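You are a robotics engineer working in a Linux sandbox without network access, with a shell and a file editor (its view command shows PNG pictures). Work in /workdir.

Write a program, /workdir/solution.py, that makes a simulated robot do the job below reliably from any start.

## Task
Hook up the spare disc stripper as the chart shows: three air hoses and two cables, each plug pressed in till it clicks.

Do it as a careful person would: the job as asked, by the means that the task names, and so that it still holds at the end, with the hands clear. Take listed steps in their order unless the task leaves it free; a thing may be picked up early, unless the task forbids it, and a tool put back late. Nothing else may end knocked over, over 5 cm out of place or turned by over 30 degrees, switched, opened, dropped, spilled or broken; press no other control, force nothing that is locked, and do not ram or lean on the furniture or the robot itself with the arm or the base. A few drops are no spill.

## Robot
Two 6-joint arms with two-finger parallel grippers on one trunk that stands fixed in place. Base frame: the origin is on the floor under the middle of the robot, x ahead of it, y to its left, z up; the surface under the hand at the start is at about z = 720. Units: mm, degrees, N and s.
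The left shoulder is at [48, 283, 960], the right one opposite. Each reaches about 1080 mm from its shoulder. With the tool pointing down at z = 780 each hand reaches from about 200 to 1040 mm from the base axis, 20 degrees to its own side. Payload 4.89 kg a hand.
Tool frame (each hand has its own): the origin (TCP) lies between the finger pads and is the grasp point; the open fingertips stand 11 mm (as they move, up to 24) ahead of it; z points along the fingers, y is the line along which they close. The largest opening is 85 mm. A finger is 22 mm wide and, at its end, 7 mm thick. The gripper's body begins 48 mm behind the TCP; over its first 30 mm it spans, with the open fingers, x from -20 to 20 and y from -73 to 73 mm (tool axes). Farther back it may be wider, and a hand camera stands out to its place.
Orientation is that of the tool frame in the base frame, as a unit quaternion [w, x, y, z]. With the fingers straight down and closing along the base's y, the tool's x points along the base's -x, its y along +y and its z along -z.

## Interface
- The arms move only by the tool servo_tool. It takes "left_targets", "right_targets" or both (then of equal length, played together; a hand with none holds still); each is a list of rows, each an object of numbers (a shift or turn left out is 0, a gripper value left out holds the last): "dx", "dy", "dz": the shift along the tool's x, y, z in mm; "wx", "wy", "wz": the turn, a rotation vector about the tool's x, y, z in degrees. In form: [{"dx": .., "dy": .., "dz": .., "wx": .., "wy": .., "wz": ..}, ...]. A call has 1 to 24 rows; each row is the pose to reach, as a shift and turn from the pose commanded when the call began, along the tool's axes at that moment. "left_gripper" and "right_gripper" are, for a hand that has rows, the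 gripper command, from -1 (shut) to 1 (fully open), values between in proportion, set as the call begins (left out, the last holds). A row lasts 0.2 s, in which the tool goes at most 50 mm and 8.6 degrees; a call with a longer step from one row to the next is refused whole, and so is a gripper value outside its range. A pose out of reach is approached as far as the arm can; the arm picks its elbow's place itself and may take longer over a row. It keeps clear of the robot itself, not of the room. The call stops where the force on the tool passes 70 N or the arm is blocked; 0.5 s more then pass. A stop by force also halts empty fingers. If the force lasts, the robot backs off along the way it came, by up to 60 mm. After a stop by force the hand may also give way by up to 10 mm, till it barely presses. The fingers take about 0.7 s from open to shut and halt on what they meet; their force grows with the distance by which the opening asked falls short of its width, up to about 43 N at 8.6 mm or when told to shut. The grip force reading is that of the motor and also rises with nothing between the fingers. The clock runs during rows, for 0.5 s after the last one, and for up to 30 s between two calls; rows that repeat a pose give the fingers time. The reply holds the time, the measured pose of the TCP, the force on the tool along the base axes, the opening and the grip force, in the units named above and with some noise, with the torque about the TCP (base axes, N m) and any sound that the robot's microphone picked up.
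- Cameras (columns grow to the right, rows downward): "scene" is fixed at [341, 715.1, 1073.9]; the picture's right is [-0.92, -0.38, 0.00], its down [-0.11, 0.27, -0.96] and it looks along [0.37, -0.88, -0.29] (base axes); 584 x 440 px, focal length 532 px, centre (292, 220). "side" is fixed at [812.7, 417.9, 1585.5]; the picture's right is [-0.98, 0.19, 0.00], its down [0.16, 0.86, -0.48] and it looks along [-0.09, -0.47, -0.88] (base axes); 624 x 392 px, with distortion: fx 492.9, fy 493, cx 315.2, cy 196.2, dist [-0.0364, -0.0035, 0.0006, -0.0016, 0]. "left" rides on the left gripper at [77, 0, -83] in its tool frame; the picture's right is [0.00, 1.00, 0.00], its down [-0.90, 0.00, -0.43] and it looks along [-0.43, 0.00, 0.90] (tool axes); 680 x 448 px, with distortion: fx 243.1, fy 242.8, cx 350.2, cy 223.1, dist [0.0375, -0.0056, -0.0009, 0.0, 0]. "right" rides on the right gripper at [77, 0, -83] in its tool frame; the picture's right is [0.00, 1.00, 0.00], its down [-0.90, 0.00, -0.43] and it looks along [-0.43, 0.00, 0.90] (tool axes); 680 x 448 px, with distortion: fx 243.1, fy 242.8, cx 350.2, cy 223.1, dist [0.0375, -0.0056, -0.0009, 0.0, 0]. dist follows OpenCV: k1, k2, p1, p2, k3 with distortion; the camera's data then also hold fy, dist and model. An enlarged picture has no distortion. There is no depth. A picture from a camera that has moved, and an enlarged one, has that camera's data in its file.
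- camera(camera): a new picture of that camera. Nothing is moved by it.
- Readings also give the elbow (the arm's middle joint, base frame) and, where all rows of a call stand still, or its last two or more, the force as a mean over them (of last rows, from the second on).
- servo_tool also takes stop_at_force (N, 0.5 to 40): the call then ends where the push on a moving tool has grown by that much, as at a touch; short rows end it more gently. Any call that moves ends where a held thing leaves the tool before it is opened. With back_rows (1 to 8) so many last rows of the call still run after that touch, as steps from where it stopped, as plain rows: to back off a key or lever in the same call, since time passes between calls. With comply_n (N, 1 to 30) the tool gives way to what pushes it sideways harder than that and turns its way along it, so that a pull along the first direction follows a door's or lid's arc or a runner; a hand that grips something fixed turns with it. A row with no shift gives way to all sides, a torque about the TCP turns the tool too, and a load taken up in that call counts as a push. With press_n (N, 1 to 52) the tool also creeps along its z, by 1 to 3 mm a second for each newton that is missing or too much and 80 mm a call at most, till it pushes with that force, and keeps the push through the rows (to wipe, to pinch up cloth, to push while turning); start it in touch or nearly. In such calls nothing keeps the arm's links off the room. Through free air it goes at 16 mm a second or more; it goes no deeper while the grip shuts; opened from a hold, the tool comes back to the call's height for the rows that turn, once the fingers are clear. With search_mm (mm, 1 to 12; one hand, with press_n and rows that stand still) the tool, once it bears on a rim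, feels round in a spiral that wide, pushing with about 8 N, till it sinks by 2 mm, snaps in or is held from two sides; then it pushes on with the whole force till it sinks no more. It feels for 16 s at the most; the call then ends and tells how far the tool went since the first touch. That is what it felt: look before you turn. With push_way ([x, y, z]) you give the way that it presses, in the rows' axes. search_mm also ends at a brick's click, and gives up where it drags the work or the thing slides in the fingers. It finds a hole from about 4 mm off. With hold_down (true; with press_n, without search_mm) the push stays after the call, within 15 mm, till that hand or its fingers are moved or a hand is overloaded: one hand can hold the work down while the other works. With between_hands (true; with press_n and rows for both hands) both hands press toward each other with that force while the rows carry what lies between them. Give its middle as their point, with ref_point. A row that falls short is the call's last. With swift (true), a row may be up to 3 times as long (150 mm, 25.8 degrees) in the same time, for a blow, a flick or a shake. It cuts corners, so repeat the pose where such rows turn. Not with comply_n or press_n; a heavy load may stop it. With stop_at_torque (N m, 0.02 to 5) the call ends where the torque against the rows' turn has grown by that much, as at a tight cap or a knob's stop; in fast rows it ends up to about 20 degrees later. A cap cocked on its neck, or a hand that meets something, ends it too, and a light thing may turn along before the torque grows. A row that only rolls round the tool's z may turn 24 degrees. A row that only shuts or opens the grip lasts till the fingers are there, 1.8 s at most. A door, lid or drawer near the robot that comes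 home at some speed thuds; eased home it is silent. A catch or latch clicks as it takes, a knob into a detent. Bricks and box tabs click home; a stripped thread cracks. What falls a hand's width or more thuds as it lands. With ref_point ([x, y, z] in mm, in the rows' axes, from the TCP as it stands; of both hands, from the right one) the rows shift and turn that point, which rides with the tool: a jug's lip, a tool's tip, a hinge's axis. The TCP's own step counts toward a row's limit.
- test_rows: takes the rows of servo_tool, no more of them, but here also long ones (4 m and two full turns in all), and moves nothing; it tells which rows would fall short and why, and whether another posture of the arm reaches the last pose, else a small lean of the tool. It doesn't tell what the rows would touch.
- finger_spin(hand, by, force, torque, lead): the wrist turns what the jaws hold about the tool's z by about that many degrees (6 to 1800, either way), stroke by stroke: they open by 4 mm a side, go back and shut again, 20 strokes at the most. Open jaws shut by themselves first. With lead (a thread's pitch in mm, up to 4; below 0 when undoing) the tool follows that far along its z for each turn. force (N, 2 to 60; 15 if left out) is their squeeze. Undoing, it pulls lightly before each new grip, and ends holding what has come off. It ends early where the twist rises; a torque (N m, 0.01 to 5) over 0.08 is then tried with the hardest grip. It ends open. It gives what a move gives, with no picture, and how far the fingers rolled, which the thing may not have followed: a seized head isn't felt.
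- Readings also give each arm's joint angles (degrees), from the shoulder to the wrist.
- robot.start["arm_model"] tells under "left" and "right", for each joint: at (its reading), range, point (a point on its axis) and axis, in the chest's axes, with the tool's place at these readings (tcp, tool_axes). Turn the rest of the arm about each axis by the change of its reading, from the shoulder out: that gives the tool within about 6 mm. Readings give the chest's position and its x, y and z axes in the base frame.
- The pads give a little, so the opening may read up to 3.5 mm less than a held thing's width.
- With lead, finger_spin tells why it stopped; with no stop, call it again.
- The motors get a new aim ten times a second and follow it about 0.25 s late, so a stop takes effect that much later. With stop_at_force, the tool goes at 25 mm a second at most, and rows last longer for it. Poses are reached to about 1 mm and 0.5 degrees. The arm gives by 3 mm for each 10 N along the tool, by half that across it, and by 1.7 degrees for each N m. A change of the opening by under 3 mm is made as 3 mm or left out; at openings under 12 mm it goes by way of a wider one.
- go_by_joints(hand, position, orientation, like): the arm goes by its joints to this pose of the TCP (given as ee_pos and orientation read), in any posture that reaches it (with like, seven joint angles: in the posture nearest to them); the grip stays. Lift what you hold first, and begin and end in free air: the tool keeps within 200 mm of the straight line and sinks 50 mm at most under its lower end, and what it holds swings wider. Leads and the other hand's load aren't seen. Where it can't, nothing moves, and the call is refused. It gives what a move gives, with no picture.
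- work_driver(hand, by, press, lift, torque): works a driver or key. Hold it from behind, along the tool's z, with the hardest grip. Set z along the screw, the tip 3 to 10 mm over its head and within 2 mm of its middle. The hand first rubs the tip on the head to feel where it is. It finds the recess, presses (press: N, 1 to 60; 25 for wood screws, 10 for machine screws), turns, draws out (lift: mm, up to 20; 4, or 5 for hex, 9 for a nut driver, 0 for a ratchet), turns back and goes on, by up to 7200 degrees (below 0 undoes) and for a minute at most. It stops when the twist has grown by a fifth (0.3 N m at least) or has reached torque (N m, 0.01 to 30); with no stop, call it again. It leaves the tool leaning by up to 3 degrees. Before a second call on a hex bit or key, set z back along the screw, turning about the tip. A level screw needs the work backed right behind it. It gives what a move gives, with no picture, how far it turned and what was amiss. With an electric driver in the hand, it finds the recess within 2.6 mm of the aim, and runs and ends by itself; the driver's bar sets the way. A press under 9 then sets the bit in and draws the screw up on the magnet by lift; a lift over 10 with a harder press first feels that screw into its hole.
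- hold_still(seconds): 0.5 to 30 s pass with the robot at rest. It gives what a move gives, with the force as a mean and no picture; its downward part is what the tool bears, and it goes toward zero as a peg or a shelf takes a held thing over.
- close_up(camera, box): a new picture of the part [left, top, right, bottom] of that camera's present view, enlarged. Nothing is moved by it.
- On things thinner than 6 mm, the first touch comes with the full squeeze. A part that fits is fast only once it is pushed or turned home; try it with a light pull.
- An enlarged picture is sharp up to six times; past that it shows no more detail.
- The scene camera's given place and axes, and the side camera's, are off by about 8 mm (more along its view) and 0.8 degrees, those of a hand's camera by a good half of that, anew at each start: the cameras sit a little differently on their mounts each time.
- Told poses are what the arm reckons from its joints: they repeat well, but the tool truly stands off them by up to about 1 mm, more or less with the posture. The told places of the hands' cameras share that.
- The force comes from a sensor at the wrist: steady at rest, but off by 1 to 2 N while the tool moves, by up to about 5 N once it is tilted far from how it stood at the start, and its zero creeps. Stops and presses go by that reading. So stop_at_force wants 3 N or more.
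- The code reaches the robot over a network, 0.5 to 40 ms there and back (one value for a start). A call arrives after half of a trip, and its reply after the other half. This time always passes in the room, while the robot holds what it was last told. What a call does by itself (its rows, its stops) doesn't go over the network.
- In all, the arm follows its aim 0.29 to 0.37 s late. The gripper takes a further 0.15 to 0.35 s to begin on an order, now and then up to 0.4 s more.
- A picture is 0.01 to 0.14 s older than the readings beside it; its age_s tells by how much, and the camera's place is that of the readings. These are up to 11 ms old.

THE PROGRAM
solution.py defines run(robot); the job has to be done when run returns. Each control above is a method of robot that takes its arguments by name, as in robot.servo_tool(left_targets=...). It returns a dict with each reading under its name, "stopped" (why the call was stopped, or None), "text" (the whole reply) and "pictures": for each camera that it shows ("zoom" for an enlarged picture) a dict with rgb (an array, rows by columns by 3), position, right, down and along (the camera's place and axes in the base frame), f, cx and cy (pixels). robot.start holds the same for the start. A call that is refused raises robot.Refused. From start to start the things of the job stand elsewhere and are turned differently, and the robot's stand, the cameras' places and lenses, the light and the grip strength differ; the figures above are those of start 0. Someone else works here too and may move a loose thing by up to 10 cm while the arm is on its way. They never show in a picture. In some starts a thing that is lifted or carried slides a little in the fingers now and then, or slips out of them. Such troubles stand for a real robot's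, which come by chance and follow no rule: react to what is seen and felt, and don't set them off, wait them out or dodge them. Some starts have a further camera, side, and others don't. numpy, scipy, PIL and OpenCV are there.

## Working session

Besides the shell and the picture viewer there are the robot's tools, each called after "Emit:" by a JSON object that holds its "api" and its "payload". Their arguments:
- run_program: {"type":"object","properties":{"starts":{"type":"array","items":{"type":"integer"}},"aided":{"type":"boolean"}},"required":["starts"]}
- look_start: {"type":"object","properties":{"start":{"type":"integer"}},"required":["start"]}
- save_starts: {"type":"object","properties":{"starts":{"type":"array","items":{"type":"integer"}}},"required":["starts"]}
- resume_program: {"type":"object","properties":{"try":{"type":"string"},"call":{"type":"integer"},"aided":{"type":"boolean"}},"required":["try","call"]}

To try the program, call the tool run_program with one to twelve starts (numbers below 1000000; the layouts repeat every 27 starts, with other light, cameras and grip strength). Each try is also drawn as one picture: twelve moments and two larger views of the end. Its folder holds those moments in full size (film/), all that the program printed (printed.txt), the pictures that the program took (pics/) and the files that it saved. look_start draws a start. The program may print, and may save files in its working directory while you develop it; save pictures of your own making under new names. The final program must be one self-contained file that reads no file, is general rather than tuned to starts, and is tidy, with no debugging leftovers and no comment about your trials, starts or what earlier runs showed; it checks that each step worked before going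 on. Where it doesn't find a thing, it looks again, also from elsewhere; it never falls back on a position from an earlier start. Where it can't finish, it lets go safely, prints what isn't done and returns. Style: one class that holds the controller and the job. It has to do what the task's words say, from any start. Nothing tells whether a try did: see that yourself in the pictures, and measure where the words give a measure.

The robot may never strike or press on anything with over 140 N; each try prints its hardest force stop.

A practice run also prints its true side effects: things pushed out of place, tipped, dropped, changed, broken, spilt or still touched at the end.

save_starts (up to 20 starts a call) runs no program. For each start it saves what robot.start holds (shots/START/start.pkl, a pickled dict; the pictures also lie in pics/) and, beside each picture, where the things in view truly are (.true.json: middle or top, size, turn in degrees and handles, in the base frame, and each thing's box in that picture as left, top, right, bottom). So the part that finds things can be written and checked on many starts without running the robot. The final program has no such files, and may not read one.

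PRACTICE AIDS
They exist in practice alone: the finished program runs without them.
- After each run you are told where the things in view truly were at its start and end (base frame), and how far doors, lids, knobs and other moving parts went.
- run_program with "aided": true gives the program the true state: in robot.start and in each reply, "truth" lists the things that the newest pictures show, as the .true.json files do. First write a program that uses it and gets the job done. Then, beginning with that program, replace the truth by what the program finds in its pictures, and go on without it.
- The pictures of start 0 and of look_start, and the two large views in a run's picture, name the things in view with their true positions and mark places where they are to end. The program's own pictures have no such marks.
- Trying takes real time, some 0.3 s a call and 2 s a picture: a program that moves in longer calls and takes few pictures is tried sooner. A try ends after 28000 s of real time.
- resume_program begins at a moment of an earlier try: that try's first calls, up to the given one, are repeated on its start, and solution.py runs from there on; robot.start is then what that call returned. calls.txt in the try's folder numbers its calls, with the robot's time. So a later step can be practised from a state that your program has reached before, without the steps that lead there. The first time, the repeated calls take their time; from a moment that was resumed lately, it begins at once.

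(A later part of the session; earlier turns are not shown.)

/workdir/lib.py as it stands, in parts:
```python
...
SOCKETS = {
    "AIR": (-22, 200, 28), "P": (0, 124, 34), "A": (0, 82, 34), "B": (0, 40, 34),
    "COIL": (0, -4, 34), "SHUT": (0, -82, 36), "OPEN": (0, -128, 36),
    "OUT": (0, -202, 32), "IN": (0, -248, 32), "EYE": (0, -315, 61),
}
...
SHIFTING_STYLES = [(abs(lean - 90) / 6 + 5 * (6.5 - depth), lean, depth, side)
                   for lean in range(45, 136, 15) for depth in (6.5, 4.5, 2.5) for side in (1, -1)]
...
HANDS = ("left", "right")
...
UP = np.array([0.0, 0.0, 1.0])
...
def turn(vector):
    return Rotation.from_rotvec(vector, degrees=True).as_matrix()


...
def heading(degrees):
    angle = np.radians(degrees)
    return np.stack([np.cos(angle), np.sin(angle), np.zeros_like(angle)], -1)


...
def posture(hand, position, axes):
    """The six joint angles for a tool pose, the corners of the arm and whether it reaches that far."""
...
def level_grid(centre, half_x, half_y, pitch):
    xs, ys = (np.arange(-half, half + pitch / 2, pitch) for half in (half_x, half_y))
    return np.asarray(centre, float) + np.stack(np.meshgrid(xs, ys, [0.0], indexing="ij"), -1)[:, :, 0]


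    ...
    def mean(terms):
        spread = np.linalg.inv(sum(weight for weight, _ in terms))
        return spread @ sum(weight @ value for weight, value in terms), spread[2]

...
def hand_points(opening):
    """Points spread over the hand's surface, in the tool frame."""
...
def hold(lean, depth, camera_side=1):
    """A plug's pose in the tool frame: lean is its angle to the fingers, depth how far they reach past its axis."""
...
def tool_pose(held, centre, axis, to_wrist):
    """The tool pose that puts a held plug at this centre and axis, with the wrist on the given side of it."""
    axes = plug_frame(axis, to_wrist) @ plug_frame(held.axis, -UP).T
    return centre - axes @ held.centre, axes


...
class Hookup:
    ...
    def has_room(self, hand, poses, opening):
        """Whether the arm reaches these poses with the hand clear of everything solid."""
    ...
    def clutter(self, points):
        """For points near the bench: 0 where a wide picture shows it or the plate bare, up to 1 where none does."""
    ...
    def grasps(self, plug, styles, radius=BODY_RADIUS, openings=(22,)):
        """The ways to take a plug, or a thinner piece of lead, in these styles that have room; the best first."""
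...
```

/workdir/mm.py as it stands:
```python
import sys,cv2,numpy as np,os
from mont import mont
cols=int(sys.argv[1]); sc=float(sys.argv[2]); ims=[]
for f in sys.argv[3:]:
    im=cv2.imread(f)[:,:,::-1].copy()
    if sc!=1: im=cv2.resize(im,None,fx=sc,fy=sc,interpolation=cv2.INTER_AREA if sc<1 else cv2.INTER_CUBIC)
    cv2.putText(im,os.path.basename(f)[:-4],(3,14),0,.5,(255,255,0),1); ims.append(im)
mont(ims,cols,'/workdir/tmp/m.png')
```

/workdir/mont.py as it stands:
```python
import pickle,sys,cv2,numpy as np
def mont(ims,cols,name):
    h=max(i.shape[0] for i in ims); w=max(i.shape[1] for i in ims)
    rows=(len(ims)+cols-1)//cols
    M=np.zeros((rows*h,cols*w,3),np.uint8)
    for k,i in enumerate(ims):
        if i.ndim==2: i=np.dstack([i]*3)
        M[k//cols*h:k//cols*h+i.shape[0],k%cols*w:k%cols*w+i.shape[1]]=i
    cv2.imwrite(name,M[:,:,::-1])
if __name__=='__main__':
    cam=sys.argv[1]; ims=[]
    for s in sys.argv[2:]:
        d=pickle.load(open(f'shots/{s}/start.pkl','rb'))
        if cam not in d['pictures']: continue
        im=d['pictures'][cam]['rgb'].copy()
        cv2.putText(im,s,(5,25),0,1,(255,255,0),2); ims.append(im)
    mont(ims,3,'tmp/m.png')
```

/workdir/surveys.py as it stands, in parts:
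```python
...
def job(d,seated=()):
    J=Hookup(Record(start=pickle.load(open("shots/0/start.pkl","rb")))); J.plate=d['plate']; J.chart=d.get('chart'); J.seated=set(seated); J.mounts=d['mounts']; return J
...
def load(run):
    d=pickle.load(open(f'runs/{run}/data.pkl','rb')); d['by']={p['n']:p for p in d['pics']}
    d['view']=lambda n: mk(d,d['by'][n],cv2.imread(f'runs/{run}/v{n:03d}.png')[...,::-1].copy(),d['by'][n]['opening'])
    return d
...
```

```bash
cd /workdir && cat src/b_geom.py && cat hic.py t7.py ed.py lg.sh
```

```text
# ---------------------------------------------------------------- geometry

def unit(v):
    v = np.asarray(v, float)
    return v / np.maximum(np.linalg.norm(v, axis=-1, keepdims=True), 1e-9)


def turn(vector):
    return Rotation.from_rotvec(vector, degrees=True).as_matrix()


def turn_vector(matrix):
    return Rotation.from_matrix(matrix).as_rotvec(degrees=True)


def heading(degrees):
    angle = np.radians(degrees)
    return np.stack([np.cos(angle), np.sin(angle), np.zeros_like(angle)], -1)


def angle_between(a, b):
    return float(np.degrees(np.arccos(np.clip(unit(a) @ unit(b), -1, 1))))


def near(point, places, distance):
    return any(np.linalg.norm(point - place) < distance for place in places)


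def shifted(pose, shift):
    return pose[0] + shift, pose[1]


def posture(hand, position, axes):
    """The six joint angles for a tool pose, the corners of the arm and whether it reaches that far."""
    mirror = np.array([1.0, SIDE[hand], 1.0])
    tool_x, tool_z = axes[:, 0] * mirror, axes[:, 2] * mirror
    wrist = position * mirror - 242 * tool_z - ARM_BASE
    radial = np.sqrt(max(wrist[0] ** 2 + wrist[1] ** 2 - 134 ** 2, 1.0))
    azimuth = np.arctan2(wrist[1], wrist[0]) + np.arctan2(134, radial)
    ahead = np.array([np.cos(azimuth), np.sin(azimuth), 0])
    across = np.array([-ahead[1], ahead[0], 0])
    rise = np.arctan2(tool_z @ ahead, -tool_z[2])
    link = np.cos(rise) * ahead + np.sin(rise) * UP
    out, up = radial - 100 * np.cos(rise), wrist[2] - 100 * np.sin(rise)
    bend = (out ** 2 + up ** 2 - 425 ** 2 - 392 ** 2) / (2 * 425 * 392)
    elbow = np.arccos(np.clip(bend, -1, 1))
    shoulder = np.arctan2(out, up) - np.arctan2(392 * np.sin(elbow), 425 + 392 * bend)
    roll = np.arctan2(np.linalg.det([link, tool_x, tool_z]), -link @ tool_x)
    joints = np.degrees([-azimuth, shoulder, elbow, shoulder + elbow + rise,
                         np.arccos(-tool_z @ across), roll])
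    reaches = np.all(joints > (-90, -60, 14, -60, 20, -170)) and np.all(joints < (90, 108, 155, 265, 160, 170))
    knee = 425 * (np.sin(shoulder) * ahead + np.cos(shoulder) * UP)
    corner = wrist - 100 * link
    corners = [knee, corner + 127 * across, corner + 165 * across, corner, corner - 25 * link,
               wrist, wrist - 25 * tool_z, wrist + 110 * tool_z]
    return Record(joints=joints, roll=joints[5], reaches=reaches, corners=(corners + ARM_BASE) * mirror)


def yaw_and_lean(hand, position, axes):
    """A tool pose as a yaw that follows the wrist joint and a lean in the yawed frame."""
    tool_z = axes[:, 2]
    lean = unit(np.cross(-UP, tool_z)) * angle_between(-UP, tool_z)
    flat = turn(-lean) @ axes @ FINGERS_DOWN
    yaw = np.degrees(np.arctan2(flat[1, 0], flat[0, 0]))
    arm = posture(hand, position, axes)
    middle = SIDE[hand] * (arm.roll - arm.joints[0])
    return (yaw - middle + 180) % 360 - 180 + middle, flat.T @ lean


def tool_axes(yaw=0.0, lean=(0, 0, 0)):
    return turn([0, 0, yaw]) @ turn(lean) @ FINGERS_DOWN


def toward_shoulder(hand, position):
    return unit((ARM_BASE * [1, SIDE[hand], 1] - position) * [1, 1, 0])


def within_reach(hand, pose):
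    """A pose that is only passed through, drawn in as far as the arm needs."""
    options = (shifted(pose, gap * toward_shoulder(hand, pose[0])) for gap in range(0, 250, 15))
    return next((option for option in options if posture(hand, *option).reaches), pose)


def smooth_path(hand, start, goal, step):
    """Poses along a line that eases in and out, keeps the wrist in range and bows inward to stay within reach."""
    (yaw0, lean0), (yaw1, lean1) = yaw_and_lean(hand, *start), yaw_and_lean(hand, *goal)
    inward = toward_shoulder(hand, (start[0] + goal[0]) / 2)
    count = int(max(1, np.linalg.norm(goal[0] - start[0]) / step, abs(yaw1 - yaw0) / 12))
    for bow in range(0, 200, 20):
        while True:
            poses = [(start[0] + s * (goal[0] - start[0]) + bow * np.sin(np.pi * s) * inward,
                      tool_axes(yaw0 + s * (yaw1 - yaw0), lean0 + s * (lean1 - lean0)))
                     for s in np.cumsum([0.5] + [1.0] * (count - 1) + [0.5]) / count]
            if all(np.linalg.norm(b[0] - a[0]) <= step and np.linalg.norm(turn_vector(a[1].T @ b[1])) < 8
                   for a, b in zip([start] + poses, poses)):
                break
            count += 1
        reached = [posture(hand, *pose).reaches for pose in poses]
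        if all(reached[1:]) or not reached[-1]:
            break
    return poses


def route(hand, corners, step=45.0):
    corners = [corners[0], *(within_reach(hand, corner) for corner in corners[1:-1]), corners[-1]]
    return [pose for leg in zip(corners, corners[1:]) for pose in smooth_path(hand, *leg, step)]


def overhead(pose):
    """The pose high over a low one; far out it is lower and drawn in, to stay within reach."""
    position, axes = pose
    far = np.clip((position[0] - 800) / 80, 0, 1)
    return np.array([position[0] - 25 * far, position[1], max(position[2], BENCH_Z + 215 - 65 * far)]), axes


# ---------------------------------------------------------------- cameras

def make_view(picture, mount):
    """A picture with its camera, corrected by the mount's error (shift and turn in camera axes)."""
    axes = Rotation.from_matrix(np.array([picture[k] for k in ("right", "down", "along")]).T).as_matrix()
    return Record(rgb=picture["rgb"], origin=np.array(picture["position"]) + axes @ mount[:3],
                  axes=axes @ turn(mount[3:]), focal=np.array([picture["f"], picture.get("fy", picture["f"])]),
                  centre=np.array([picture["cx"], picture["cy"]]) - 0.5, lens=picture.get("dist"))


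def project(view, points):
    """Pixels (column, row) of points; those behind the camera land far outside the picture."""
    local = (np.asarray(points) - view.origin) @ view.axes
    depth = np.maximum(local[..., 2], 1e-2)
    x, y = local[..., 0] / depth, local[..., 1] / depth
    if view.lens is not None:
        k1, k2, p1, p2, k3 = view.lens
        x, y = np.clip(x, -3, 3), np.clip(y, -3, 3)
        r = np.minimum(x * x + y * y, 4)
        gain = 1 + r * (k1 + r * (k2 + r * k3))
        x, y = (x * gain + 2 * p1 * x * y + p2 * (r + 2 * x * x),
                y * gain + p1 * (r + 2 * y * y) + 2 * p2 * x * y)
    return np.stack([x, y], -1) * view.focal + view.centre


def sample(image, pixels):
    """The image's values at pixels of any array shape; zero outside it."""
    flat = np.clip(pixels, -9, 9999).astype(np.float32).reshape(-1, 2)
    padded = np.zeros((-(-len(flat) // 256) * 256, 2), np.float32)
    padded[:len(flat)] = flat
    values = cv2.remap(image, padded.reshape(-1, 256, 2), None, cv2.INTER_LINEAR)
    return values.reshape((-1,) + image.shape[2:])[:len(flat)].reshape(pixels.shape[:-1] + image.shape[2:])


def level_grid(centre, half_x, half_y, pitch):
    xs, ys = (np.arange(-half, half + pitch / 2, pitch) for half in (half_x, half_y))
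    return np.asarray(centre, float) + np.stack(np.meshgrid(xs, ys, [0.0], indexing="ij"), -1)[:, :, 0]


# ---------------------------------------------------------------- finding the plate

def roundness(view, grid):
    """For each point of a level grid, how much of the picture round it a socket's rings explain."""
    pitch = abs(grid[0, 1, 1] - grid[0, 0, 1])
    grey = sample(view.rgb[..., 1].astype(np.float32), project(view, grid)).astype(float)
    reach = np.arange(-int(12.5 / pitch), int(12.5 / pitch) + 1) * pitch
    radius = np.hypot(*np.meshgrid(reach, reach))
    discs = [np.zeros_like(radius)] + [np.clip((edge - radius) / pitch + 0.5, 0, 1)
                                       for edge in (2.6, 3.6, 4.6, 5.8, 7.7, 10.0, 11.5)]
    whole = discs[-1] / discs[-1].sum()
    mean = cv2.filter2D(grey, -1, whole)
    variance = np.maximum(cv2.filter2D(grey ** 2, -1, whole) - mean ** 2, 0)
    explained = 0
    for inner, outer in zip(discs, discs[1:]):
        ring = outer - inner
        explained += ring.sum() / discs[-1].sum() * (cv2.filter2D(grey, -1, ring / ring.sum()) - mean) ** 2
    return explained / (variance + 4)


def find_plate(view):
    """The plate's pose (x, y, z, yaw) from the pattern of sockets in one picture, or None."""
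    below = view.origin + view.axes[:, 2] * (view.origin[2] - BENCH_Z)
    grid = level_grid([below[0], below[1], BENCH_Z + 34], 300, 640, 1.0)
    response = roundness(view, grid)
    peaks = (response == ndimage.maximum_filter(response, 15)) & (response > 0.35)
    order = np.argsort(-response[peaks])[:30]
    spots, weights = (grid[peaks] @ [1, 1j, 0])[order], response[peaks][order]
    model = np.array([x + 1j * y for x, y, top in SOCKETS.values() if top < 40])
    best, pose = 3.0, None
    for a, b in itertools.permutations(spots, 2):
        for m, n in itertools.combinations(model, 2):
            similarity = (b - a) / (n - m)
            if abs(n - m) < 100 or abs(abs(similarity) - 1) > 0.08 or similarity.real < 0:
                continue
            misses = abs((a + similarity * (model - m))[:, None] - spots)
            score = (weights * np.exp(-(misses / 3.5) ** 2)).max(1).sum()
            if score > best:
                origin = a - similarity * m
                best, pose = score, np.array([origin.real, origin.imag, BENCH_Z, np.angle(similarity, deg=True)])
    return pose


def find_sockets(view, places, reach):
    """Pixels of those sockets that show within reach of their expected places, by name."""
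    pitch, rim = 0.4, 32
    grids, responses = {}, {}
    for name, place in places.items():
        if sample(view.rgb, project(view, place)).any() and angle_between(view.origin - place, UP) < 58:
            grid = level_grid(place, reach + rim * pitch, reach + rim * pitch, pitch)
            grids[name], responses[name] = grid[rim:-rim, rim:-rim], roundness(view, grid)[rim:-rim, rim:-rim]
    found = {}
    for name, response in responses.items():
        row, column = np.unravel_index(response.argmax(), response.shape)
        if response.max() > 0.6 and 1 < min(row, column) and max(row, column) < len(response) - 2:
            near = np.s_[row - 2:row + 3, column - 2:column + 3]
            weights = np.maximum(response[near] - 0.88 * response.max(), 0)
            found[name] = project(view, np.tensordot(weights, grids[name][near], 2) / weights.sum())
    return found


def plate_to_base(plate, local):
    return plate[:3] + np.asarray(local, float) @ turn([0, 0, plate[3]]).T


def adjust(plate, mounts, sightings):
    """The plate's pose and the cameras' mounts that best explain all sightings of sockets."""
    def pixel_errors(x):
        errors = []
        for hand, picture, found in sightings:
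            view = make_view(picture, x[4:].reshape(2, 6)[HANDS.index(hand)])
            places = plate_to_base(x[:4], [SOCKETS[name] for name in found])
            errors.append((project(view, places) - list(found.values())).ravel())
        return np.concatenate(errors)

    def residuals(x):
        expected = np.r_[(x[2] - BENCH_Z) / 0.15, x[4:] / np.tile([5, 5, 8, 0.5, 0.5, 0.5], 2)]
        return np.r_[pixel_errors(x), 0.5 * expected]

    x = least_squares(residuals, np.r_[plate, mounts["left"], mounts["right"]], loss="soft_l1").x
    return x[:4], dict(zip(HANDS, x[4:].reshape(2, 6))), float(np.median(abs(pixel_errors(x))))


import sys,re
# prints only the unusual lines of the logs
for run in sys.argv[1:]:
    print('==',run); last=''
    for l in open(f'runs/{run}/log.txt'):
        l=l.rstrip(); s=re.sub(r'\s+',' ',re.sub(r'\.0\b|\([0-9.]*s\)$|,','',l))
        w=l.split(); k=w[2] if len(w)>2 and l[0]=='[' else ''
        odd=False
        if k=='find_plugs': odd=l.split('TRUE')[0].count("'[")<int(w[4]); fp=s
        if k=='plan_plugging':
            last=s; odd=w[3]=='None'
            if odd: print(fp[:170])
        if k in('plan_drawing','plan_shifting','plan_tugging','carry','END','sweep','Traceback','reseat'): odd=True
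        if k=='pick' and w[3]!='True': odd=True; print(last[:150])
        if k=='insert': odd=w[3]!='True'
        if k=='find_chart': odd=w[3]=='None'
        if k=='look_in_hand':
            m=re.search(r'tilt ([0-9.]+)',l); odd=not m or 'CAUGHT' in l or 8<float(m[1])<45
        if k=='servo': odd="['heard: snap']" not in l or 'press_n' in l or 'stopped' in l
        if k=='measure_standing': odd=w[-2]=='None' or abs(float(w[-2])+0.5)>1.4
        if k=='inspect': odd=w[3]!='{}' or l.count("'")!=20
        if l[0]!='[': odd=True
        if odd: print(s.replace('stopped in row','row').replace('; the commanded pose is now the','').replace(': the force on the tool changed by as much as was asked','F')[:170])
from lib import *
from lay import layout
from data import load
import time,pickle
np.set_printoptions(suppress=True,precision=0,linewidth=200)
for d in load():
    s=int(d['name'][5:]); J=Hookup(Record(start=pickle.load(open("shots/0/start.pkl","rb")))); J.plate=d['plate']
    W={h:white_of(make_view([p for p in d['pics'] if p['hand']==h][0],d['mounts'][h]),J.plate) for h in HANDS}
    def V(p):
        v=add_colours(make_view(p,d['mounts'][p['hand']]),W[p['hand']]); v.open=open_field(v,p['tool'],85); return v
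    J.views=[V(p) for p in d['pics'] if p['tag'] in('front','back')]
    J.chart=find_chart(J.views[2:],J.plate); print(s,J.plate,J.chart)
    for col in CHART:
        P=[Record(colour=col,centre=t['c'],axis=t['axis']) for t in d['truth'] if t.get('col')==col]
        t=time.time(); g=J.plan_plugging(P,CHART[col]) or J.plan_shifting(P)
        if not g: print('  ',col,'NONE'); continue
        r='' 
        if not g.socket: p,R=J.resting_pose(g); r=(p+R@g.held.centre,np.degrees(np.arctan2(*(R@g.held.axis)[1::-1])).round())
        print('  ',col,g.hand,g.plug.centre,g.socket,'lean',round(np.degrees(np.arctan2(*g.held.axis[::2]))),'roll',round(angle_between(g.to_wrist,UP)),g.opening,round(g.cost),r,round(time.time()-t,1))
import re
def rep(f,a,b):
    s=open('/workdir/src/'+f).read(); assert s.count(a)==1,(s.count(a),a); open('/workdir/src/'+f,'w').write(s.replace(a,b))
def setdef(f,name,new):
    """Replace a function or method by new text."""
    s=open('/workdir/src/'+f).read()
    m=re.search(r'^( *)def %s\('%name,s,re.M); ind=m.group(1)
    e=re.compile(r'\n\n+(?=%s\S)'%(' {0,%d}'%len(ind))+r'|\Z').search(s,m.end())
    open('/workdir/src/'+f,'w').write(s[:m.start()]+new.strip('\n')+s[e.start():] if new else s[:m.start()]+s[e.end():])
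cut -c1-${2:-215} runs/$1/log.txt | grep -v "measure_plug\|^  \|confirm\|handle seated\|calibrate" | sed -e "s/(right hand)\|(left hand)//; s/: the force on the tool changed by as much as was asked; the c\?//; s/{'stop_at_force': \([0-9]*\)}/F\1/; s/ None \[\]//; s/([0-9.]*s)$//; s/\.0\b//g; s/, / /g; s/  */ /g"
```

```bash
cd /workdir && sed -i "s/l\[0\]=='\['/l[:1]=='['/; s/if l\[0\]!='\['/if l and l[0]!='['/" hic.py && ls runs | tail -12 && sh lg.sh 024_start21 | head -60; cat src/c_plug.py
```

```text
017_start26
017_start5
017_start7
018_start23
019_start23
020_start23
021_start22
021_start23
022_start23
023_start23
024_start21
025_start21
[602 c365] find_plugs yellow 1 ['[891.3 -68.8 729.9] h40 e-16'] TRUE [([891 -69 730] -108 73) ([698 -198 761] -173 1)] 
[602 c365] plan_plugging right [891.3 -68.8 729.9] h40 e-16 -> EYE held [ 1.7 0. 27.5] lean 45 wrist [0.22 0.18 0.96] open 22 cost 8 
[602 c365] resting_pose [817.6 -64.6 747.9] 
[602 c365] plan_shifting right [891.3 -68.8 729.9] h40 e-16 -> None held [11.1 0. 23.2] lean 75 wrist [0.22 0.18 0.96] open 22 cost 10 
[619 c373] pick True open 15.2 
[619 c374] look_in_hand [11.9 -0.4 23. ] lean 71.8 open 15.2 base [900.1 -60.6 772. ] tilt 69.8 TRUE [([901 -61 774] -103 72) ([698 -198 761] -173 1)] 
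[619 c374] resting_pose [817.5 -66.3 746.8] 
[632 c379] lay_down done 
[636 c384] find_plugs yellow 1 ['[840.4 -25.1 728.5] h72 e-15'] TRUE [([840 -25 730] -101 75) ([698 -198 761] -173 1)] 
[636 c384] plan_plugging right [840.4 -25.1 728.5] h72 e-15 -> EYE held [ 1.7 0. 27.5] lean 45 wrist [0.08 0.25 0.96] open 22 cost 12 
[636 c384] resting_pose [806.9 -95.6 745.8] 
[636 c384] plan_shifting left [840.4 -25.1 728.5] h72 e-15 -> None held [11.6 0. 17.5] lean 90 wrist [0.08 0.25 0.96] open 22 cost 8 
[653 c392] pick True open 15.7 
[653 c393] look_in_hand [12.6 0.8 15.7] lean 91.4 open 15.7 base [845.4 -13.1 772.3] tilt 74.9 TRUE [([845 -14 773] -104 75) ([698 -198 761] -173 1)] 
[653 c393] resting_pose [806. -96. 744.8] 
[666 c398] lay_down done 
[670 c403] find_plugs yellow 1 ['[856.3 -40.4 729.3] h65 e-16'] TRUE [([857 -40 730] -105 75) ([698 -198 761] -173 1)] 
[670 c403] plan_plugging right [856.3 -40.4 729.3] h65 e-16 -> EYE held [ 1.7 0. 27.5] lean 45 wrist [0.12 0.25 0.96] open 22 cost 11 
[670 c403] resting_pose [806.9 -47.6 745.8] 
[670 c403] plan_shifting left [856.3 -40.4 729.3] h65 e-16 -> None held [11.6 0. 17.5] lean 90 wrist [0.12 0.25 0.96] open 22 cost 6 
[687 c411] pick True open 15.2 
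[687 c412] look_in_hand [13.1 0.8 15.7] lean 92 open 15.2 base [863.1 -29.3 772.4] tilt 75.2 TRUE [([862 -30 773] -104 75) ([698 -198 761] -173 1)] 
[687 c412] resting_pose [805.9 -48.3 744.9] 
[699 c417] lay_down done 
[703 c422] find_plugs yellow 1 ['[819.7 -20.6 728.4] h82 e-17'] TRUE [([820 -20 730] -112 75) ([698 -198 761] -173 1)] 
[703 c422] plan_plugging right [819.7 -20.6 728.4] h82 e-17 -> EYE held [ 1.7 0. 27.5] lean 45 wrist [0.04 0.29 0.96] open 22 cost 12 
[703 c422] resting_pose [806.9 -95.6 745.8] 
[703 c422] plan_shifting left [819.7 -20.6 728.4] h82 e-17 -> None held [11.6 0. 17.5] lean 90 wrist [0.04 0.29 0.96] open 22 cost 7 
[719 c430] pick True open 15.2 
[719 c431] look_in_hand [12.6 0.2 13.9] lean 92.2 open 15.2 base [822.2 -6.5 772.8] tilt 74.8 TRUE [([822 -7 773] -115 75) ([698 -198 761] -173 1)] 
[719 c431] resting_pose [806.6 -96. 744.9] 
[732 c436] lay_down done 
[736 c441] find_plugs yellow 1 ['[858.3 -41.5 728.1] h64 e-15'] TRUE [([858 -42 730] -106 75) ([698 -198 761] -173 1)] 
[736 c441] plan_plugging right [858.3 -41.5 728.1] h64 e-15 -> EYE held [ 1.7 0. 27.5] lean 45 wrist [0.11 0.23 0.97] open 22 cost 51 
[736 c441] resting_pose [ 805.6 -100.6 747.9] 
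[736 c441] plan_shifting right [858.3 -41.5 728.1] h64 e-15 -> None held [11.1 0. 23.2] lean 75 wrist [0.11 0.23 0.97] open 22 cost 50 
[753 c449] pick True open 15.7 
[753 c450] look_in_hand [12. -0.3 20.7] lean 76.1 open 15.7 base [861.8 -30.4 772.8] tilt 75.2 TRUE [([862 -31 774] -98 75) ([698 -198 761] -173 1)] 
[753 c450] resting_pose [ 805.9 -100.6 746.5] 
[765 c455] lay_down done 
[769 c460] find_plugs yellow 1 ['[858.2 -37.6 729.5] h63 e-15'] TRUE [([858 -37 730] -98 75) ([698 -198 761] -173 1)] 
[769 c460] plan_plugging None 
[769 c460] resting_pose [ 805.6 -100.6 747.9] 
[769 c460] plan_shifting right [858.2 -37.6 729.5] h63 e-15 -> None held [11.1 0. 23.2] lean 75 wrist [0.12 0.24 0.96] open 22 cost 91 
[786 c468] pick True open 15.7 
[786 c469] look_in_hand [12.4 -0.6 22. ] lean 75.2 open 15.7 base [862.8 -25.8 772. ] tilt 74.4 TRUE [([864 -27 773] -97 75) ([698 -198 761] -173 1)] 
[786 c469] resting_pose [806. -89.6 746.5] 
[799 c474] lay_down done 
[802 c479] find_plugs yellow 1 ['[860.4 -42. 729.3] h62 e-16'] TRUE [([860 -42 730] -103 75) ([698 -198 761] -173 1)] 
[802 c479] plan_plugging None 
[802 c479] resting_pose [ 805.6 -100.6 747.9] 
[802 c479] plan_shifting right [860.4 -42. 729.3] h62 e-16 -> None held [11.1 0. 23.2] lean 75 wrist [0.13 0.24 0.96] open 22 cost 129 
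[820 c487] pick True open 15.7 
[820 c488] look_in_hand [11.4 -0.3 22.4] lean 75.6 open 15.7 base [865.1 -30.4 771.2] tilt 74.8 TRUE [([866 -31 772] -100 75) ([698 -198 761] -173 1)] 
[820 c488] resting_pose [ 805.9 -100.5 747.2] 
[833 c493] lay_down done 
[836 c498] find_plugs yellow 1 ['[865.9 -48.4 729.7] h60 e-16'] TRUE [([866 -48 730] -106 75) ([698 -198 761] -173 1)] 
[836 c498] plan_plugging None 
[836 c498] plan_shifting None 
[840 c501] plan_tugging right [841.5 -87.1 742.1] h53 e-15 -> None held [11.5 0. 12. ] lean 90 wrist [0.09 0.26 0.96] open 28 cost 30 
# ---------------------------------------------------------------- colours

def ramp(value, zero, one):
    return np.clip((value - zero) / (one - zero), 0, 1)


def white_of(view, plate):
    """A camera's colour cast, from the bare steel at the plate's front."""
    strip = plate_to_base(plate, level_grid([-68, -50, 4], 8, 250, 4))
    colours = sample(view.rgb, project(view, strip)).reshape(-1, 3).astype(float)
    colours = colours[(colours.min(1) > 20) & (colours.max(1) < 240)]
    return np.median(colours / colours.mean(1, keepdims=True), 0) if len(colours) else np.ones(3)


def add_colours(view, white):
    """Give a view its brightness and, for each colour of the job, a map from 0 to 1."""
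    rgb = cv2.GaussianBlur(view.rgb.astype(np.float32) / white.astype(np.float32), (0, 0), 0.6)
    view.logs = np.log(rgb + 4)
    red, blue = view.logs[..., 0] - view.logs[..., 1], view.logs[..., 2] - view.logs[..., 1]
    view.light = rgb.max(2)
    view.maps = {
        "red": ramp(red, 0.25, 0.55) * ramp(blue, -0.7, -0.4),
        "blue": ramp(blue, 0.17, 0.38),
        "yellow": ramp(blue, -0.35, -0.7) * ramp(red, -0.15, 0.0) * ramp(red, 0.6, 0.4),
        "green": ramp(red, -0.3, -0.48) * ramp(blue, -0.22, -0.36),
        "grey": ramp(np.hypot(red + 0.02, blue), 0.18, 0.09),
        "bench": ramp(np.hypot(red + 0.23, blue + 0.16), 0.17, 0.12),
    }
    return view


def in_sight(view, points):
    return sample(view.open, project(view, points)) > 0.5


def box_corners(box):
    return np.array(list(itertools.product(box[:2], box[2:4], box[4:])), float)


def blank_out(view, field, bodies):
    """A copy of a field that is zero wherever one of these bodies, each given by its corners, shows."""
    field = field.copy()
    for corners in bodies:
        pixels = np.clip(project(view, corners), -20000, 20000)
        cv2.fillConvexPoly(field, cv2.convexHull(np.rint(pixels).astype(np.int32)), 0)
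    return field


def find_chart(views, plate):
    """The middle and yaw of the chart's lower edge, as a pose (x, y, z, yaw), or None."""
    along = np.linspace(-1, 1, 29) * (CHART_HALF_WIDTH - 6)
    ends = np.array([-1, 1]).repeat(3) * (CHART_HALF_WIDTH + np.tile([8, 16, 24], 2))
    card = np.outer(along, [0, 1, 0]) + 6 * CHART_SLOPE
    bench = np.r_[np.outer(along, [0, 1, 0]) - [6, 0, 0], np.outer(ends, [0, 1, 0]) + 3 * CHART_SLOPE]
    middles = plate_to_base(plate, level_grid([290, -50, 0], 140, 400, 4)[:, ::2]).reshape(-1, 3)
    best, pose = 0.5, None
    for yaw in plate[3] + np.arange(-24, 25, 1.5):
        shares = []
        for points, colour in ((card, "grey"), (bench, "bench")):
            places = middles[:, None] + points @ turn([0, 0, yaw]).T
            pixels = [project(view, places) for view in views]
            seen = [sample(view.open, p) for view, p in zip(views, pixels)]
            match = sum(s * sample(view.maps[colour], p) for view, p, s in zip(views, pixels, seen))
            shares.append(((match + 0.05) / (sum(seen) + 0.1)).mean(1))
        score = shares[0] * shares[1]
        if score.max() > best:
            best, pose = score.max(), np.r_[middles[score.argmax()], yaw]
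    return pose


# ---------------------------------------------------------------- finding plugs

def plug_likeness(view, colour, centres, axes):
    """How well one picture agrees with a plug at each of these poses, up to about 1."""
    sides = unit(np.cross(axes, centres - view.origin))

    def read(image, stations, offsets=(0,)):
        s, t = np.array(list(itertools.product(stations, offsets)), float).T[..., None]
        return sample(image, project(view, centres[:, None] + s * axes[:, None] + t * sides[:, None]))

    own = view.maps[colour]
    body_light = read(view.light, (-16, -9, -2)).min(1, keepdims=True) + 1

    def darkness(stations, offsets=(0,)):
        return ramp(read(view.light, stations, offsets) / body_light, 0.75, 0.4).mean(1)

    body = read(own, (-19, -14, -9, -5, -1), (-5, 0, 5)).mean(1)
    beside = read(own, (-16, -9, -2), (-11, 11)).mean(1)
    collar = read(view.maps["grey"], (4, 7), (-2, 2)).mean(1)
    lead = read(own, (-31, -34)).mean(1)
    boot = darkness((-24.5,))
    if colour == "grey":
        boot *= 1 - 0.5 * darkness((-24.5,), (-8, 8))
        pin = darkness((12, 16, 19), (-2, 2)) * (1 - 0.6 * darkness((13, 18), (-9, 9)) - 0.4 * darkness((5, 27)))
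        return body * (0.15 + 0.27 * (1 - beside) + 0.33 * pin + 0.18 * boot + 0.05 * collar + 0.05 * lead)
    pin = darkness((12, 16, 19)) if colour in CABLES else read(view.maps["grey"], (12, 16, 19)).mean(1)
    return body * (0.3 + 0.25 * (1 - beside) + 0.15 * pin + 0.1 * boot + 0.12 * collar + 0.08 * lead)


def sphere_directions(count):
    height = 1 - 2 * (np.arange(count) + 0.5) / count
    return heading(137.508 * np.arange(count)) * np.sqrt(1 - height ** 2)[:, None] + height[:, None] * UP


def best_likeness(views, colour, centres, axes, spread=3.0):
    """The plug that fits the pictures best, starting from these guesses."""
    random = np.random.default_rng(0)
    for stage in range(9):
        scores = np.mean([plug_likeness(view, colour, centres, axes) for view in views], 0)
        lowest = centres[:, 2] + np.minimum(-19 * axes[:, 2], 9 * axes[:, 2]) - BODY_RADIUS - BENCH_Z
        scores -= 0.03 * np.maximum(-lowest - 1, 0) + 0.0015 * abs(lowest) + 0.03 * abs(axes[:, 2])
        top = np.argsort(-scores)[:12]
        best = Record(colour=colour, centre=centres[top[0]], axis=axes[top[0]], likeness=scores[top[0]])
        parents = np.resize(top, 180)
        noise = random.normal(size=(2, 180, 3)) * 0.8 ** stage
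        noise[:, :len(top)] = 0
        axes, centres = unit(axes[parents] + 0.15 * noise[1]), centres[parents] + spread * noise[0]
    return best


def plug_guesses(views, colour, plate, allowed, lookalikes):
    """Likely plugs of one colour in wide pictures, the likeliest first; lookalikes are local boxes to pass over."""
    floor = plate_to_base(plate, level_grid([60, -50, BODY_RADIUS], 332, 620, 4))
    space = floor[:, :, None] + np.arange(0, 80, 6.0)[:, None] * UP
    pixels = [project(view, space) for view in views]
    fields = [blank_out(view, view.open, [plate_to_base(plate, box_corners((*box[:4], 0, box[4])))
                                          for box in lookalikes]) for view in views]
    seen = [sample(field, p) for field, p in zip(fields, pixels)]

    def bodies(view):
        own = view.maps[colour]
        return cv2.GaussianBlur(cv2.morphologyEx(own, cv2.MORPH_TOPHAT, np.ones((25, 25))), (0, 0), 3)

    def pins(view):
        light = cv2.GaussianBlur(view.light, (0, 0), 1.2)
        return 1 - light / (cv2.morphologyEx(light, cv2.MORPH_CLOSE, np.ones((15, 15))) + 8)

    guesses, directions = [], sphere_directions(260)
    for feature, station, count in [(bodies, BODY_MIDDLE, 25)] + [(pins, 15.5, 60)] * (colour in CABLES):
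        votes = sum(s * sample(feature(view), p) for view, p, s in zip(views, pixels, seen))
        votes = votes / (sum(seen) + 0.3) - 0.002 * (space[..., 2] - BENCH_Z)
        peaks = (votes == ndimage.maximum_filter(votes, 5)) & (votes > 0.15)
        anchors = space[peaks][np.argsort(-votes[peaks])]
        for anchor in anchors[allowed(anchors)][:count]:
            clear = [view for view in views if in_sight(view, anchor) and not behind_block(view, anchor, plate)]
            if clear:
                guess = best_likeness(clear, colour, anchor - station * directions, directions)
                guess.likeness -= 0.1 / len(clear)
                guesses.append(guess)
    return sorted(guesses, key=lambda guess: -guess.likeness)


def base_to_plate(plate, points):
    return (np.asarray(points) - plate[:3]) @ turn([0, 0, plate[3]])


def box_distance(local, boxes):
    """Distance of local points from the nearest of these boxes; below zero inside one."""
    nearest = np.full(local.shape[:-1], np.inf)
    for x0, x1, y0, y1, top in boxes:
        x, y = np.maximum(x0 - local[..., 0], local[..., 0] - x1), np.maximum(y0 - local[..., 1], local[..., 1] - y1)
        nearest = np.minimum(nearest, np.maximum(np.maximum(x, y), local[..., 2] - top))
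    return nearest


def seated_box(name):
    x, y, top = SOCKETS[name]
    return x - 8, x + 8, y - 8, y + 8, top + 36


def behind_block(view, point, plate):
    ray = point + np.arange(6, 120, 3.0)[:, None] * unit(view.origin - point)
    return box_distance(base_to_plate(plate, ray), BLOCKS).min() < 0


def plug_profile(colour):
    pin = 4.33 if colour in CABLES else 3.45
    return np.array(PLUG_PROFILE + [(9.01, pin), (PIN_TIP - 1.5, pin), (PIN_TIP, pin - 1.5)]).T


def plug_outline(view, plug):
    """Points on the plug's visible edges, and the direction across the edge at each."""
    stations, radii = plug_profile(plug.colour)
    side = unit(np.cross(plug.axis, plug.centre - view.origin))
    front = np.cross(plug.axis, side)
    distance = (view.origin - plug.centre) @ front
    points, tangents = [], []
    for station in (-25.5, -23.5, -20.5, -18, -15, -12, -9, -6, -3, -0.5, 3, 7, 11, 14, 17, 19.5):
        radius, next_radius = np.interp([station, station + 0.1], stations, radii)
        for sign in (-1, 1):
            points.append(station * plug.axis + radius * unit(sign * side + radius / distance * front))
            tangents.append(0.1 * plug.axis + (next_radius - radius) * sign * side)
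    eye = (view.origin - plug.centre) @ plug.axis
    rims = [(-27, 2.9 if eye > -27 else 2.0, (-25, 25)), (-22, 5.0 if eye > -22 else 3.9, (-35, -12, 12, 35)),
            (-18.9, 7.8, (-55, -20, 20, 55)), (1, 7.7, np.linspace(-60, 60, 9)), (9, 7.5, np.linspace(-56, 56, 7)),
            (PIN_TIP, radii[-1], np.array([-35, 0, 35]) + 180 * (eye > PIN_TIP))]
    for station, radius, angles in rims:
        for cos, sin, _ in heading(np.array(angles, float)):
            points.append(station * plug.axis + radius * (cos * front + sin * side))
            tangents.append(cos * side - sin * front)
    points = np.array(points)
    rays = unit(view.origin - plug.centre - points)
    passed = points[:, None] + np.arange(1, 40.0)[:, None] * rays[:, None]
    depth = (np.interp(passed @ plug.axis, stations, radii, 0, 0)
             - np.linalg.norm(np.cross(passed, plug.axis), axis=-1))
    visible = (depth.max(1) < 0.35) & in_sight(view, plug.centre + points)
    return plug.centre + points[visible], unit(np.cross(tangents, rays))[visible]


def edge_strengths(view, points, normals, offsets, blur):
    """Contrast across the edge at these offsets from each point, in brightness and in hue."""
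    logs = sample(view.logs, project(view, points[:, None] + offsets[:, None] * normals[:, None]))
    width = blur / (offsets[1] - offsets[0])
    slopes = ndimage.gaussian_filter1d(logs, width, axis=1, order=1, mode="nearest") * 2.5 * width
    light = slopes.mean(2, keepdims=True)
    return np.sqrt(light[..., 0] ** 2 + 4 * ((slopes - light) ** 2).sum(2))


def fit_plug(view, guess):
    """Fit a plug's outline to an enlarged picture; its support is the share of the outline that is seen."""
    plug = Record(colour=guess.colour, centre=guess.centre, axis=guess.axis, eye=view.origin, support=0.0)
    random = np.random.default_rng(0)
    for reach, blur in ((4.5, 0.5), (2.0, 0.3), (1.0, 0.18), (1.0, 0.18)):
        points, normals = plug_outline(view, plug)
        if len(points) < 20:
            return plug
        offsets = np.linspace(-reach, reach, 61)
        swings = np.linalg.svd(plug.axis[None])[2][1:]
        rows = np.c_[normals, np.cross(points - plug.centre, normals) @ swings.T]
        strengths = edge_strengths(view, points, normals, offsets, blur)
        if reach > 1:
            shares = strengths / (strengths + 0.4 * strengths.max(1, keepdims=True) + 0.1)
            scale = reach * np.array([0.4, 0.4, 0.4, 0.025, 0.025])
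            elite = np.zeros((1, 5))
            for stage in range(10):
                tries = np.r_[elite, np.resize(elite, (400, 5)) + random.normal(size=(400, 5)) * scale * 0.75 ** stage]
                index = np.clip(np.rint((tries @ rows.T / reach + 1) * 30), 0, 60).astype(int)
                scores = shares[np.arange(len(rows)), index].mean(1) - 0.001 * ((tries / scale) ** 2).sum(1)
                elite = tries[np.argsort(-scores)[:20]]
            change = elite[0]
        else:
            peak = (strengths * np.exp(-(offsets / 1.2) ** 2)).argmax(1)
            misses, contrast = offsets[peak], strengths[np.arange(len(rows)), peak]
            change = np.zeros(5)
            for tolerance in (0.5, 0.3, 0.2, 0.15, 0.15):
                weights = ramp(contrast, 0.03, 0.4) / (1 + ((misses - rows @ change) / tolerance) ** 2) / 0.1
                change = np.linalg.lstsq(np.r_[rows * weights[:, None], np.diag([0.25, 0.25, 0.25, 6, 6])],
                                         np.r_[misses * weights, np.zeros(5)], rcond=None)[0]
            plug.support = np.mean((abs(misses - rows @ change) < 0.3) & (contrast > 0.12))
        plug.centre = plug.centre + change[:3]
        plug.axis = turn(np.degrees(change[3:] @ swings)) @ plug.axis
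    return plug


def measure_plug(view, guess):
    """The plug that an enlarged picture shows near a guess, or None."""
    sight = unit(guess.centre - view.origin)
    starts = [guess]
    for sign in (1, -1):
        centres = guess.centre + np.linspace(-20, 20, 10)[:, None] * guess.axis
        start = best_likeness([view], guess.colour, centres, np.tile(sign * guess.axis, (10, 1)), spread=2.0)
        start.centre = start.centre + sight * ((guess.centre - start.centre) @ sight)
        starts.append(start)
    plug = max((fit_plug(view, start) for start in starts), key=lambda fit: fit.support)
    plug = fit_plug(view, plug)
    plug.likeness = plug_likeness(view, plug.colour, plug.centre[None], plug.axis[None])[0]
    return plug if plug.support > 0.45 and plug.likeness > 0.5 and plug.support + plug.likeness > 1.2 else None


def measure_held(view, pose, colour, held):
    """A held plug's pose in the tool frame, which may have changed from the given one, or None."""
    position, axes = pose
    pivot = position + axes @ (held.centre + GRIP_STATION * held.axis)
    fits = []
    for swing, slide in itertools.product((0, -8, 8, -18, 18, -32, 32), (0, -5, 5)):
        axis = axes @ turn([0, swing, 0]) @ held.axis
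        fits.append(fit_plug(view, Record(colour=colour, centre=pivot + (slide - GRIP_STATION) * axis, axis=axis)))
    scores = np.array([fit.support - 0.02 * np.linalg.norm(np.cross(fit.centre - pivot, fit.axis))
                       - abs(fit.axis @ axes[:, 1]) for fit in fits])
    if scores.max() < 0.42:
        return None
    weights = np.maximum(scores - scores.max() + 0.08, 0)
    centre, axis = np.average([(fit.centre - position, fit.axis) for fit in fits], 0, weights) @ axes
    return Record(centre=centre, axis=unit(axis * [1, 0.5, 1]), alone=foreign_share(view, fits[scores.argmax()]) < 0.05)


def foreign_share(view, plug):
    """How much of a gripped plug's body and of the gaps beside it shows the colour of another lead."""
    side = unit(np.cross(plug.axis, plug.centre - view.origin))
    pixels = project(view, [plug.centre + s * plug.axis + t * side for s in range(-18, 0, 2) for t in range(-10, 11)])
    return sum(np.mean(sample(view.maps[colour], pixels) > 0.8) for colour in set(CHART) - {plug.colour, "grey"})


def measure_standing(view, colour, socket):
    """How far a plug stands out of its socket beyond being home, or None if none is seen there."""
    view.open = blank_out(view, view.open, [socket + box_corners((-8, 8, -8, 8, -20, -4))])
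    fits = [fit_plug(view, Record(colour=colour, centre=socket + (SEATED_HEIGHT + gap) * UP, axis=-UP))
            for gap in (0, 0.5, 3, 7)]
    fit = max(fits, key=lambda fit: fit.support - angle_between(fit.axis, -UP) / 100)
    body = sample(view.maps[colour], project(view, fit.centre - np.outer(np.arange(1, 21), fit.axis))).mean()
    if fit.support < 0.6 or body < 0.3 or angle_between(fit.axis, -UP) > 20:
        return None
    return np.linalg.lstsq(np.c_[UP, fit.centre - fit.eye], fit.centre - socket, rcond=None)[0][0] - SEATED_HEIGHT


def fuse(fits):
    """One plug from its fits in several pictures, each of which is sure only across its line of sight."""
    centres, axes = [], []
    for fit in fits:
        distance = np.linalg.norm(fit.centre - fit.eye)
        sight = (fit.centre - fit.eye) / distance
        along, across = (np.outer(v, v) for v in (sight, unit(np.cross(sight, fit.axis))))
        centres.append(((np.eye(3) - along) / (distance / 300) ** 2 + along / (distance / 160) ** 4, fit.centre))
        axes.append((across / 0.025 ** 2 + (np.eye(3) - across) / (distance / 4500) ** 2, fit.axis))

    def mean(terms):
        spread = np.linalg.inv(sum(weight for weight, _ in terms))
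        return spread @ sum(weight @ value for weight, value in terms), spread[2]

    (centre, centre_spread), (axis, axis_spread) = mean(centres), mean(axes)
    height = centre[2] - BENCH_Z - BODY_RADIUS
    if max(height, 0) ** 2 / centre_spread[2] + axis[2] ** 2 / axis_spread[2] < 6:
        centre = centre - height * centre_spread / centre_spread[2]
        axis = axis - axis[2] * axis_spread / axis_spread[2]
    return Record(colour=fits[0].colour, centre=centre, axis=unit(axis), fits=fits)


def trace_lead(views, plug, length, solid):
    """Points 8 mm apart along the lead that leaves a plug, and how plainly each shows in the wide pictures."""
    ridges = [cv2.morphologyEx(view.maps[plug.colour], cv2.MORPH_TOPHAT, np.ones((13, 13))) for view in views]
    ridges = [np.dstack([view.open * np.sqrt(cv2.GaussianBlur(ridge, (0, 0), 0.8)), view.open])
              for view, ridge in zip(views, ridges)]

    def plainness(points):
        values, seen = np.array([sample(ridge, project(view, points)) for view, ridge in zip(views, ridges)]).T
        return (0.3 * np.sort(values)[:, -2] + 0.7 * values.sum(1) / (seen.sum(1) + 0.5)
                - 0.0015 * abs(points[:, 2] - BENCH_Z))

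    random = np.random.default_rng(0)
    paths, scores = (plug.centre - np.outer([19, 27], plug.axis))[None], np.zeros(1)
    for _ in range(int(length / 8)):
        parents = np.resize(np.arange(len(paths)), 20000)
        before = unit(paths[:, -1] - paths[:, -2])[parents]
        after = unit(before + random.choice([0.2, 0.45], (len(before), 1)) * random.normal(size=before.shape))
        points, bends = paths[parents, -1] + 8 * after, np.linalg.norm(after - before, axis=1)
        fresh = np.linalg.norm(paths[parents, :-1] - points[:, None], axis=2).min(1) > 12
        scores = (scores[parents] + fresh * plainness(points) - bends * np.minimum(1.5 * bends, 0.7)
                  - (solid(points) | (bends > 0.8)))
        order = np.argsort(-scores)
        cells = np.rint(np.c_[points / 5, 2 * after][order]) @ random.random(6)
        kept = order[np.sort(np.unique(cells, return_index=True)[1])[:2000]]
        paths, scores = np.concatenate([paths[parents[kept]], points[kept, None]], 1), scores[kept]
    return paths[0, 1:], plainness(paths[0, 1:])


# ---------------------------------------------------------------- the hand's shape

def hand_boxes(opening):
    """The hand as boxes (x from, x to, y from, y to, z from, z to) in the tool frame, pads first."""
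    half = opening / 2
    tip = np.sqrt(57 ** 2 - (half - 6) ** 2) - 33
    finger = [(11, half, half + 7, tip - 38, tip), (8, half + 7, half + 13, tip - 38, tip - 6),
              (14, half, half + 16, tip - 55, tip - 38), (14, half + 16, half + 30, tip - 58, tip - 43),
              (17, half / 2 + 4, half / 2 + 48, -56, tip - 58), (19, 0, 60 + half / 4, -82, -56)]
    boxes = [(-x, x, sign * y0, sign * y1, z0, z1) for x, y0, y1, z0, z1 in finger for sign in (-1, 1)]
    return boxes + [(-16, 16, -25, 25, -100, -48), (-34, 34, -36, 36, -150, -100),
                    (-56, -30, -14, 14, -122, -81), (62, 97, -13, 13, -117, -84)]


def open_field(view, pose, opening):
    """The part of a hand camera's picture that its own fingers leave free."""
    field = np.zeros(view.rgb.shape[:2], np.float32)
    field[2:-2, 2:-2] = 1
    return blank_out(view, field, [pose[0] + box_corners(box) @ pose[1].T for box in hand_boxes(opening)[:-3]])


@functools.lru_cache(None)
def hand_points(opening):
    """Points spread over the hand's surface, in the tool frame."""
    points = []
    for box in hand_boxes(opening):
        ends = np.reshape(box, (3, 2))
        pitch = 6 if ends[2, 1] > 0 else 12
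        grid = np.array(list(itertools.product(*(np.linspace(a, b, int(abs(b - a) / pitch) + 2) for a, b in ends))))
        points.append(grid[(grid[..., None] == ends).any((1, 2))])
    return np.concatenate(points)


def pad_contact(held):
    """The stations of a held plug's axis that lie between the pads."""
    stations = np.arange(-70, 70, 0.25)
    x, _, z = (held.centre + stations[:, None] * held.axis).T
    return stations[(abs(x) < PAD_HALF_WIDTH) & (z < PAD_TIP) & (z > PAD_TIP - 38)]


@functools.lru_cache(None)
def hold(lean, depth, camera_side=1):
    """A plug's pose in the tool frame: lean is its angle to the fingers, depth how far they reach past its axis."""
    cos, sin, _ = heading(lean)
    axis, to_wrist = np.array([camera_side * sin, 0, cos]), np.array([camera_side * cos, 0, -sin])
    held = Record(centre=(depth - PAD_HALF_WIDTH * abs(cos) - PAD_TIP * sin) * to_wrist, axis=axis)
    held.centre = held.centre + (pad_contact(held).mean() - GRIP_STATION) * axis
    return held


def plug_frame(axis, toward):
    toward = unit(toward - (toward @ axis) * axis)
    return np.array([axis, toward, np.cross(axis, toward)]).T


def tool_pose(held, centre, axis, to_wrist):
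    """The tool pose that puts a held plug at this centre and axis, with the wrist on the given side of it."""
    axes = plug_frame(axis, to_wrist) @ plug_frame(held.axis, -UP).T
    return centre - axes @ held.centre, axes
```

```bash
cd /workdir && cat > t13.py <<'E'
from surveys import *
np.set_printoptions(suppress=True,precision=1,linewidth=200)
d=load('024_start21'); print(sorted(d['by'])[:8], d['plate'], d['chart'])
J=job(d,set(SOCKETS)-{'EYE'}); J.views=[d['view'](n) for n in (362,363)]
ax=heading(40)*np.cos(np.radians(16))-UP*np.sin(np.radians(16))
plug=Record(colour='yellow',centre=np.array([891.3,-68.8,729.9]),axis=ax)
patch = level_grid([-8, 0, -5], 30, 28, 4)[::3].reshape(-1, 3)
anchor=J.anchor('yellow')
for g in itertools.islice(J.grasps(plug,SHIFTING_STYLES),0,12,2):
    roll=posture(g.hand,*g.pose).roll
    print(g.hand,g.held.axis,round(roll),round(g.cost))
    for ang in (-15,-30,-45,-60):
        axis=heading(ang); c=np.r_[(anchor+170*axis)[:2],728]
        p,R=tool_pose(g.held,c,axis,UP); p[2]=max(p[2],721-(hand_points(27)@R[2]).min())
        takes = [tool_pose(hold(45, 6.5), c + [20, 0, 0], turn([0, 0, a]) @ axis, UP) for a in (-18, 18)]
        print('   ',ang,c,'crowd',J.clutter(c+patch@turn([0,0,ang]).T).mean().round(2),'roll',round(posture(g.hand,p,R).roll),J.has_room(g.hand,[(p+k*UP,R) for k in (1,60)],27),[J.has_room(t,takes,28) for t in HANDS])
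E
python3 t13.py; python3 mm.py 2 1.3 runs/024_start21/v362.png runs/024_start21/v363.png
```

```text
[362, 363, 364, 365, 368, 371, 374, 381] [698.   49.7 719.9  -0. ] [972.   -8.5 719.9   1.5]
right [1.  0.  0.3] 154 3
    -15 [ 862.1 -242.3  728. ] crowd 0.0 roll -161 True [False, False]
    -30 [ 845.1 -283.3  728. ] crowd 0.0 roll -148 True [False, np.False_]
    -45 [ 818.1 -318.5  728. ] crowd 0.0 roll -134 True [False, np.False_]
    -60 [ 782.9 -345.6  728. ] crowd 0.0 roll -120 True [False, np.False_]
right [0.9 0.  0.5] 153 5
    -15 [ 862.1 -242.3  728. ] crowd 0.0 roll -161 True [False, False]
    -30 [ 845.1 -283.3  728. ] crowd 0.0 roll -148 True [False, np.False_]
    -45 [ 818.1 -318.5  728. ] crowd 0.0 roll -133 True [False, np.False_]
    -60 [ 782.9 -345.6  728. ] crowd 0.0 roll -118 True [False, np.False_]
right [1.  0.  0.3] 154 7
    -15 [ 862.1 -242.3  728. ] crowd 0.0 roll -161 True [False, False]
    -30 [ 845.1 -283.3  728. ] crowd 0.0 roll -148 True [False, np.False_]
    -45 [ 818.1 -318.5  728. ] crowd 0.0 roll -134 True [False, np.False_]
    -60 [ 782.9 -345.6  728. ] crowd 0.0 roll -120 True [False, np.False_]
right [-1.   0.   0.3] -26 7
    -15 [ 862.1 -242.3  728. ] crowd 0.0 roll 19 True [False, False]
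    -30 [ 845.1 -283.3  728. ] crowd 0.0 roll 32 True [False, np.False_]
    -45 [ 818.1 -318.5  728. ] crowd 0.0 roll 46 True [False, np.False_]
    -60 [ 782.9 -345.6  728. ] crowd 0.0 roll 60 True [False, np.False_]
right [0.7 0.  0.7] 153 8
    -15 [ 862.1 -242.3  728. ] crowd 0.0 roll -163 False [False, False]
    -30 [ 845.1 -283.3  728. ] crowd 0.0 roll -150 False [False, np.False_]
    -45 [ 818.1 -318.5  728. ] crowd 0.0 roll -136 False [False, np.False_]
    -60 [ 782.9 -345.6  728. ] crowd 0.0 roll -118 False [False, np.False_]
right [0.9 0.  0.5] 152 9
    -15 [ 862.1 -242.3  728. ] crowd 0.0 roll -161 True [False, False]
    -30 [ 845.1 -283.3  728. ] crowd 0.0 roll -148 True [False, np.False_]
    -45 [ 818.1 -318.5  728. ] crowd 0.0 roll -133 True [False, np.False_]
    -60 [ 782.9 -345.6  728. ] crowd 0.0 roll -118 True [False, np.False_]
```

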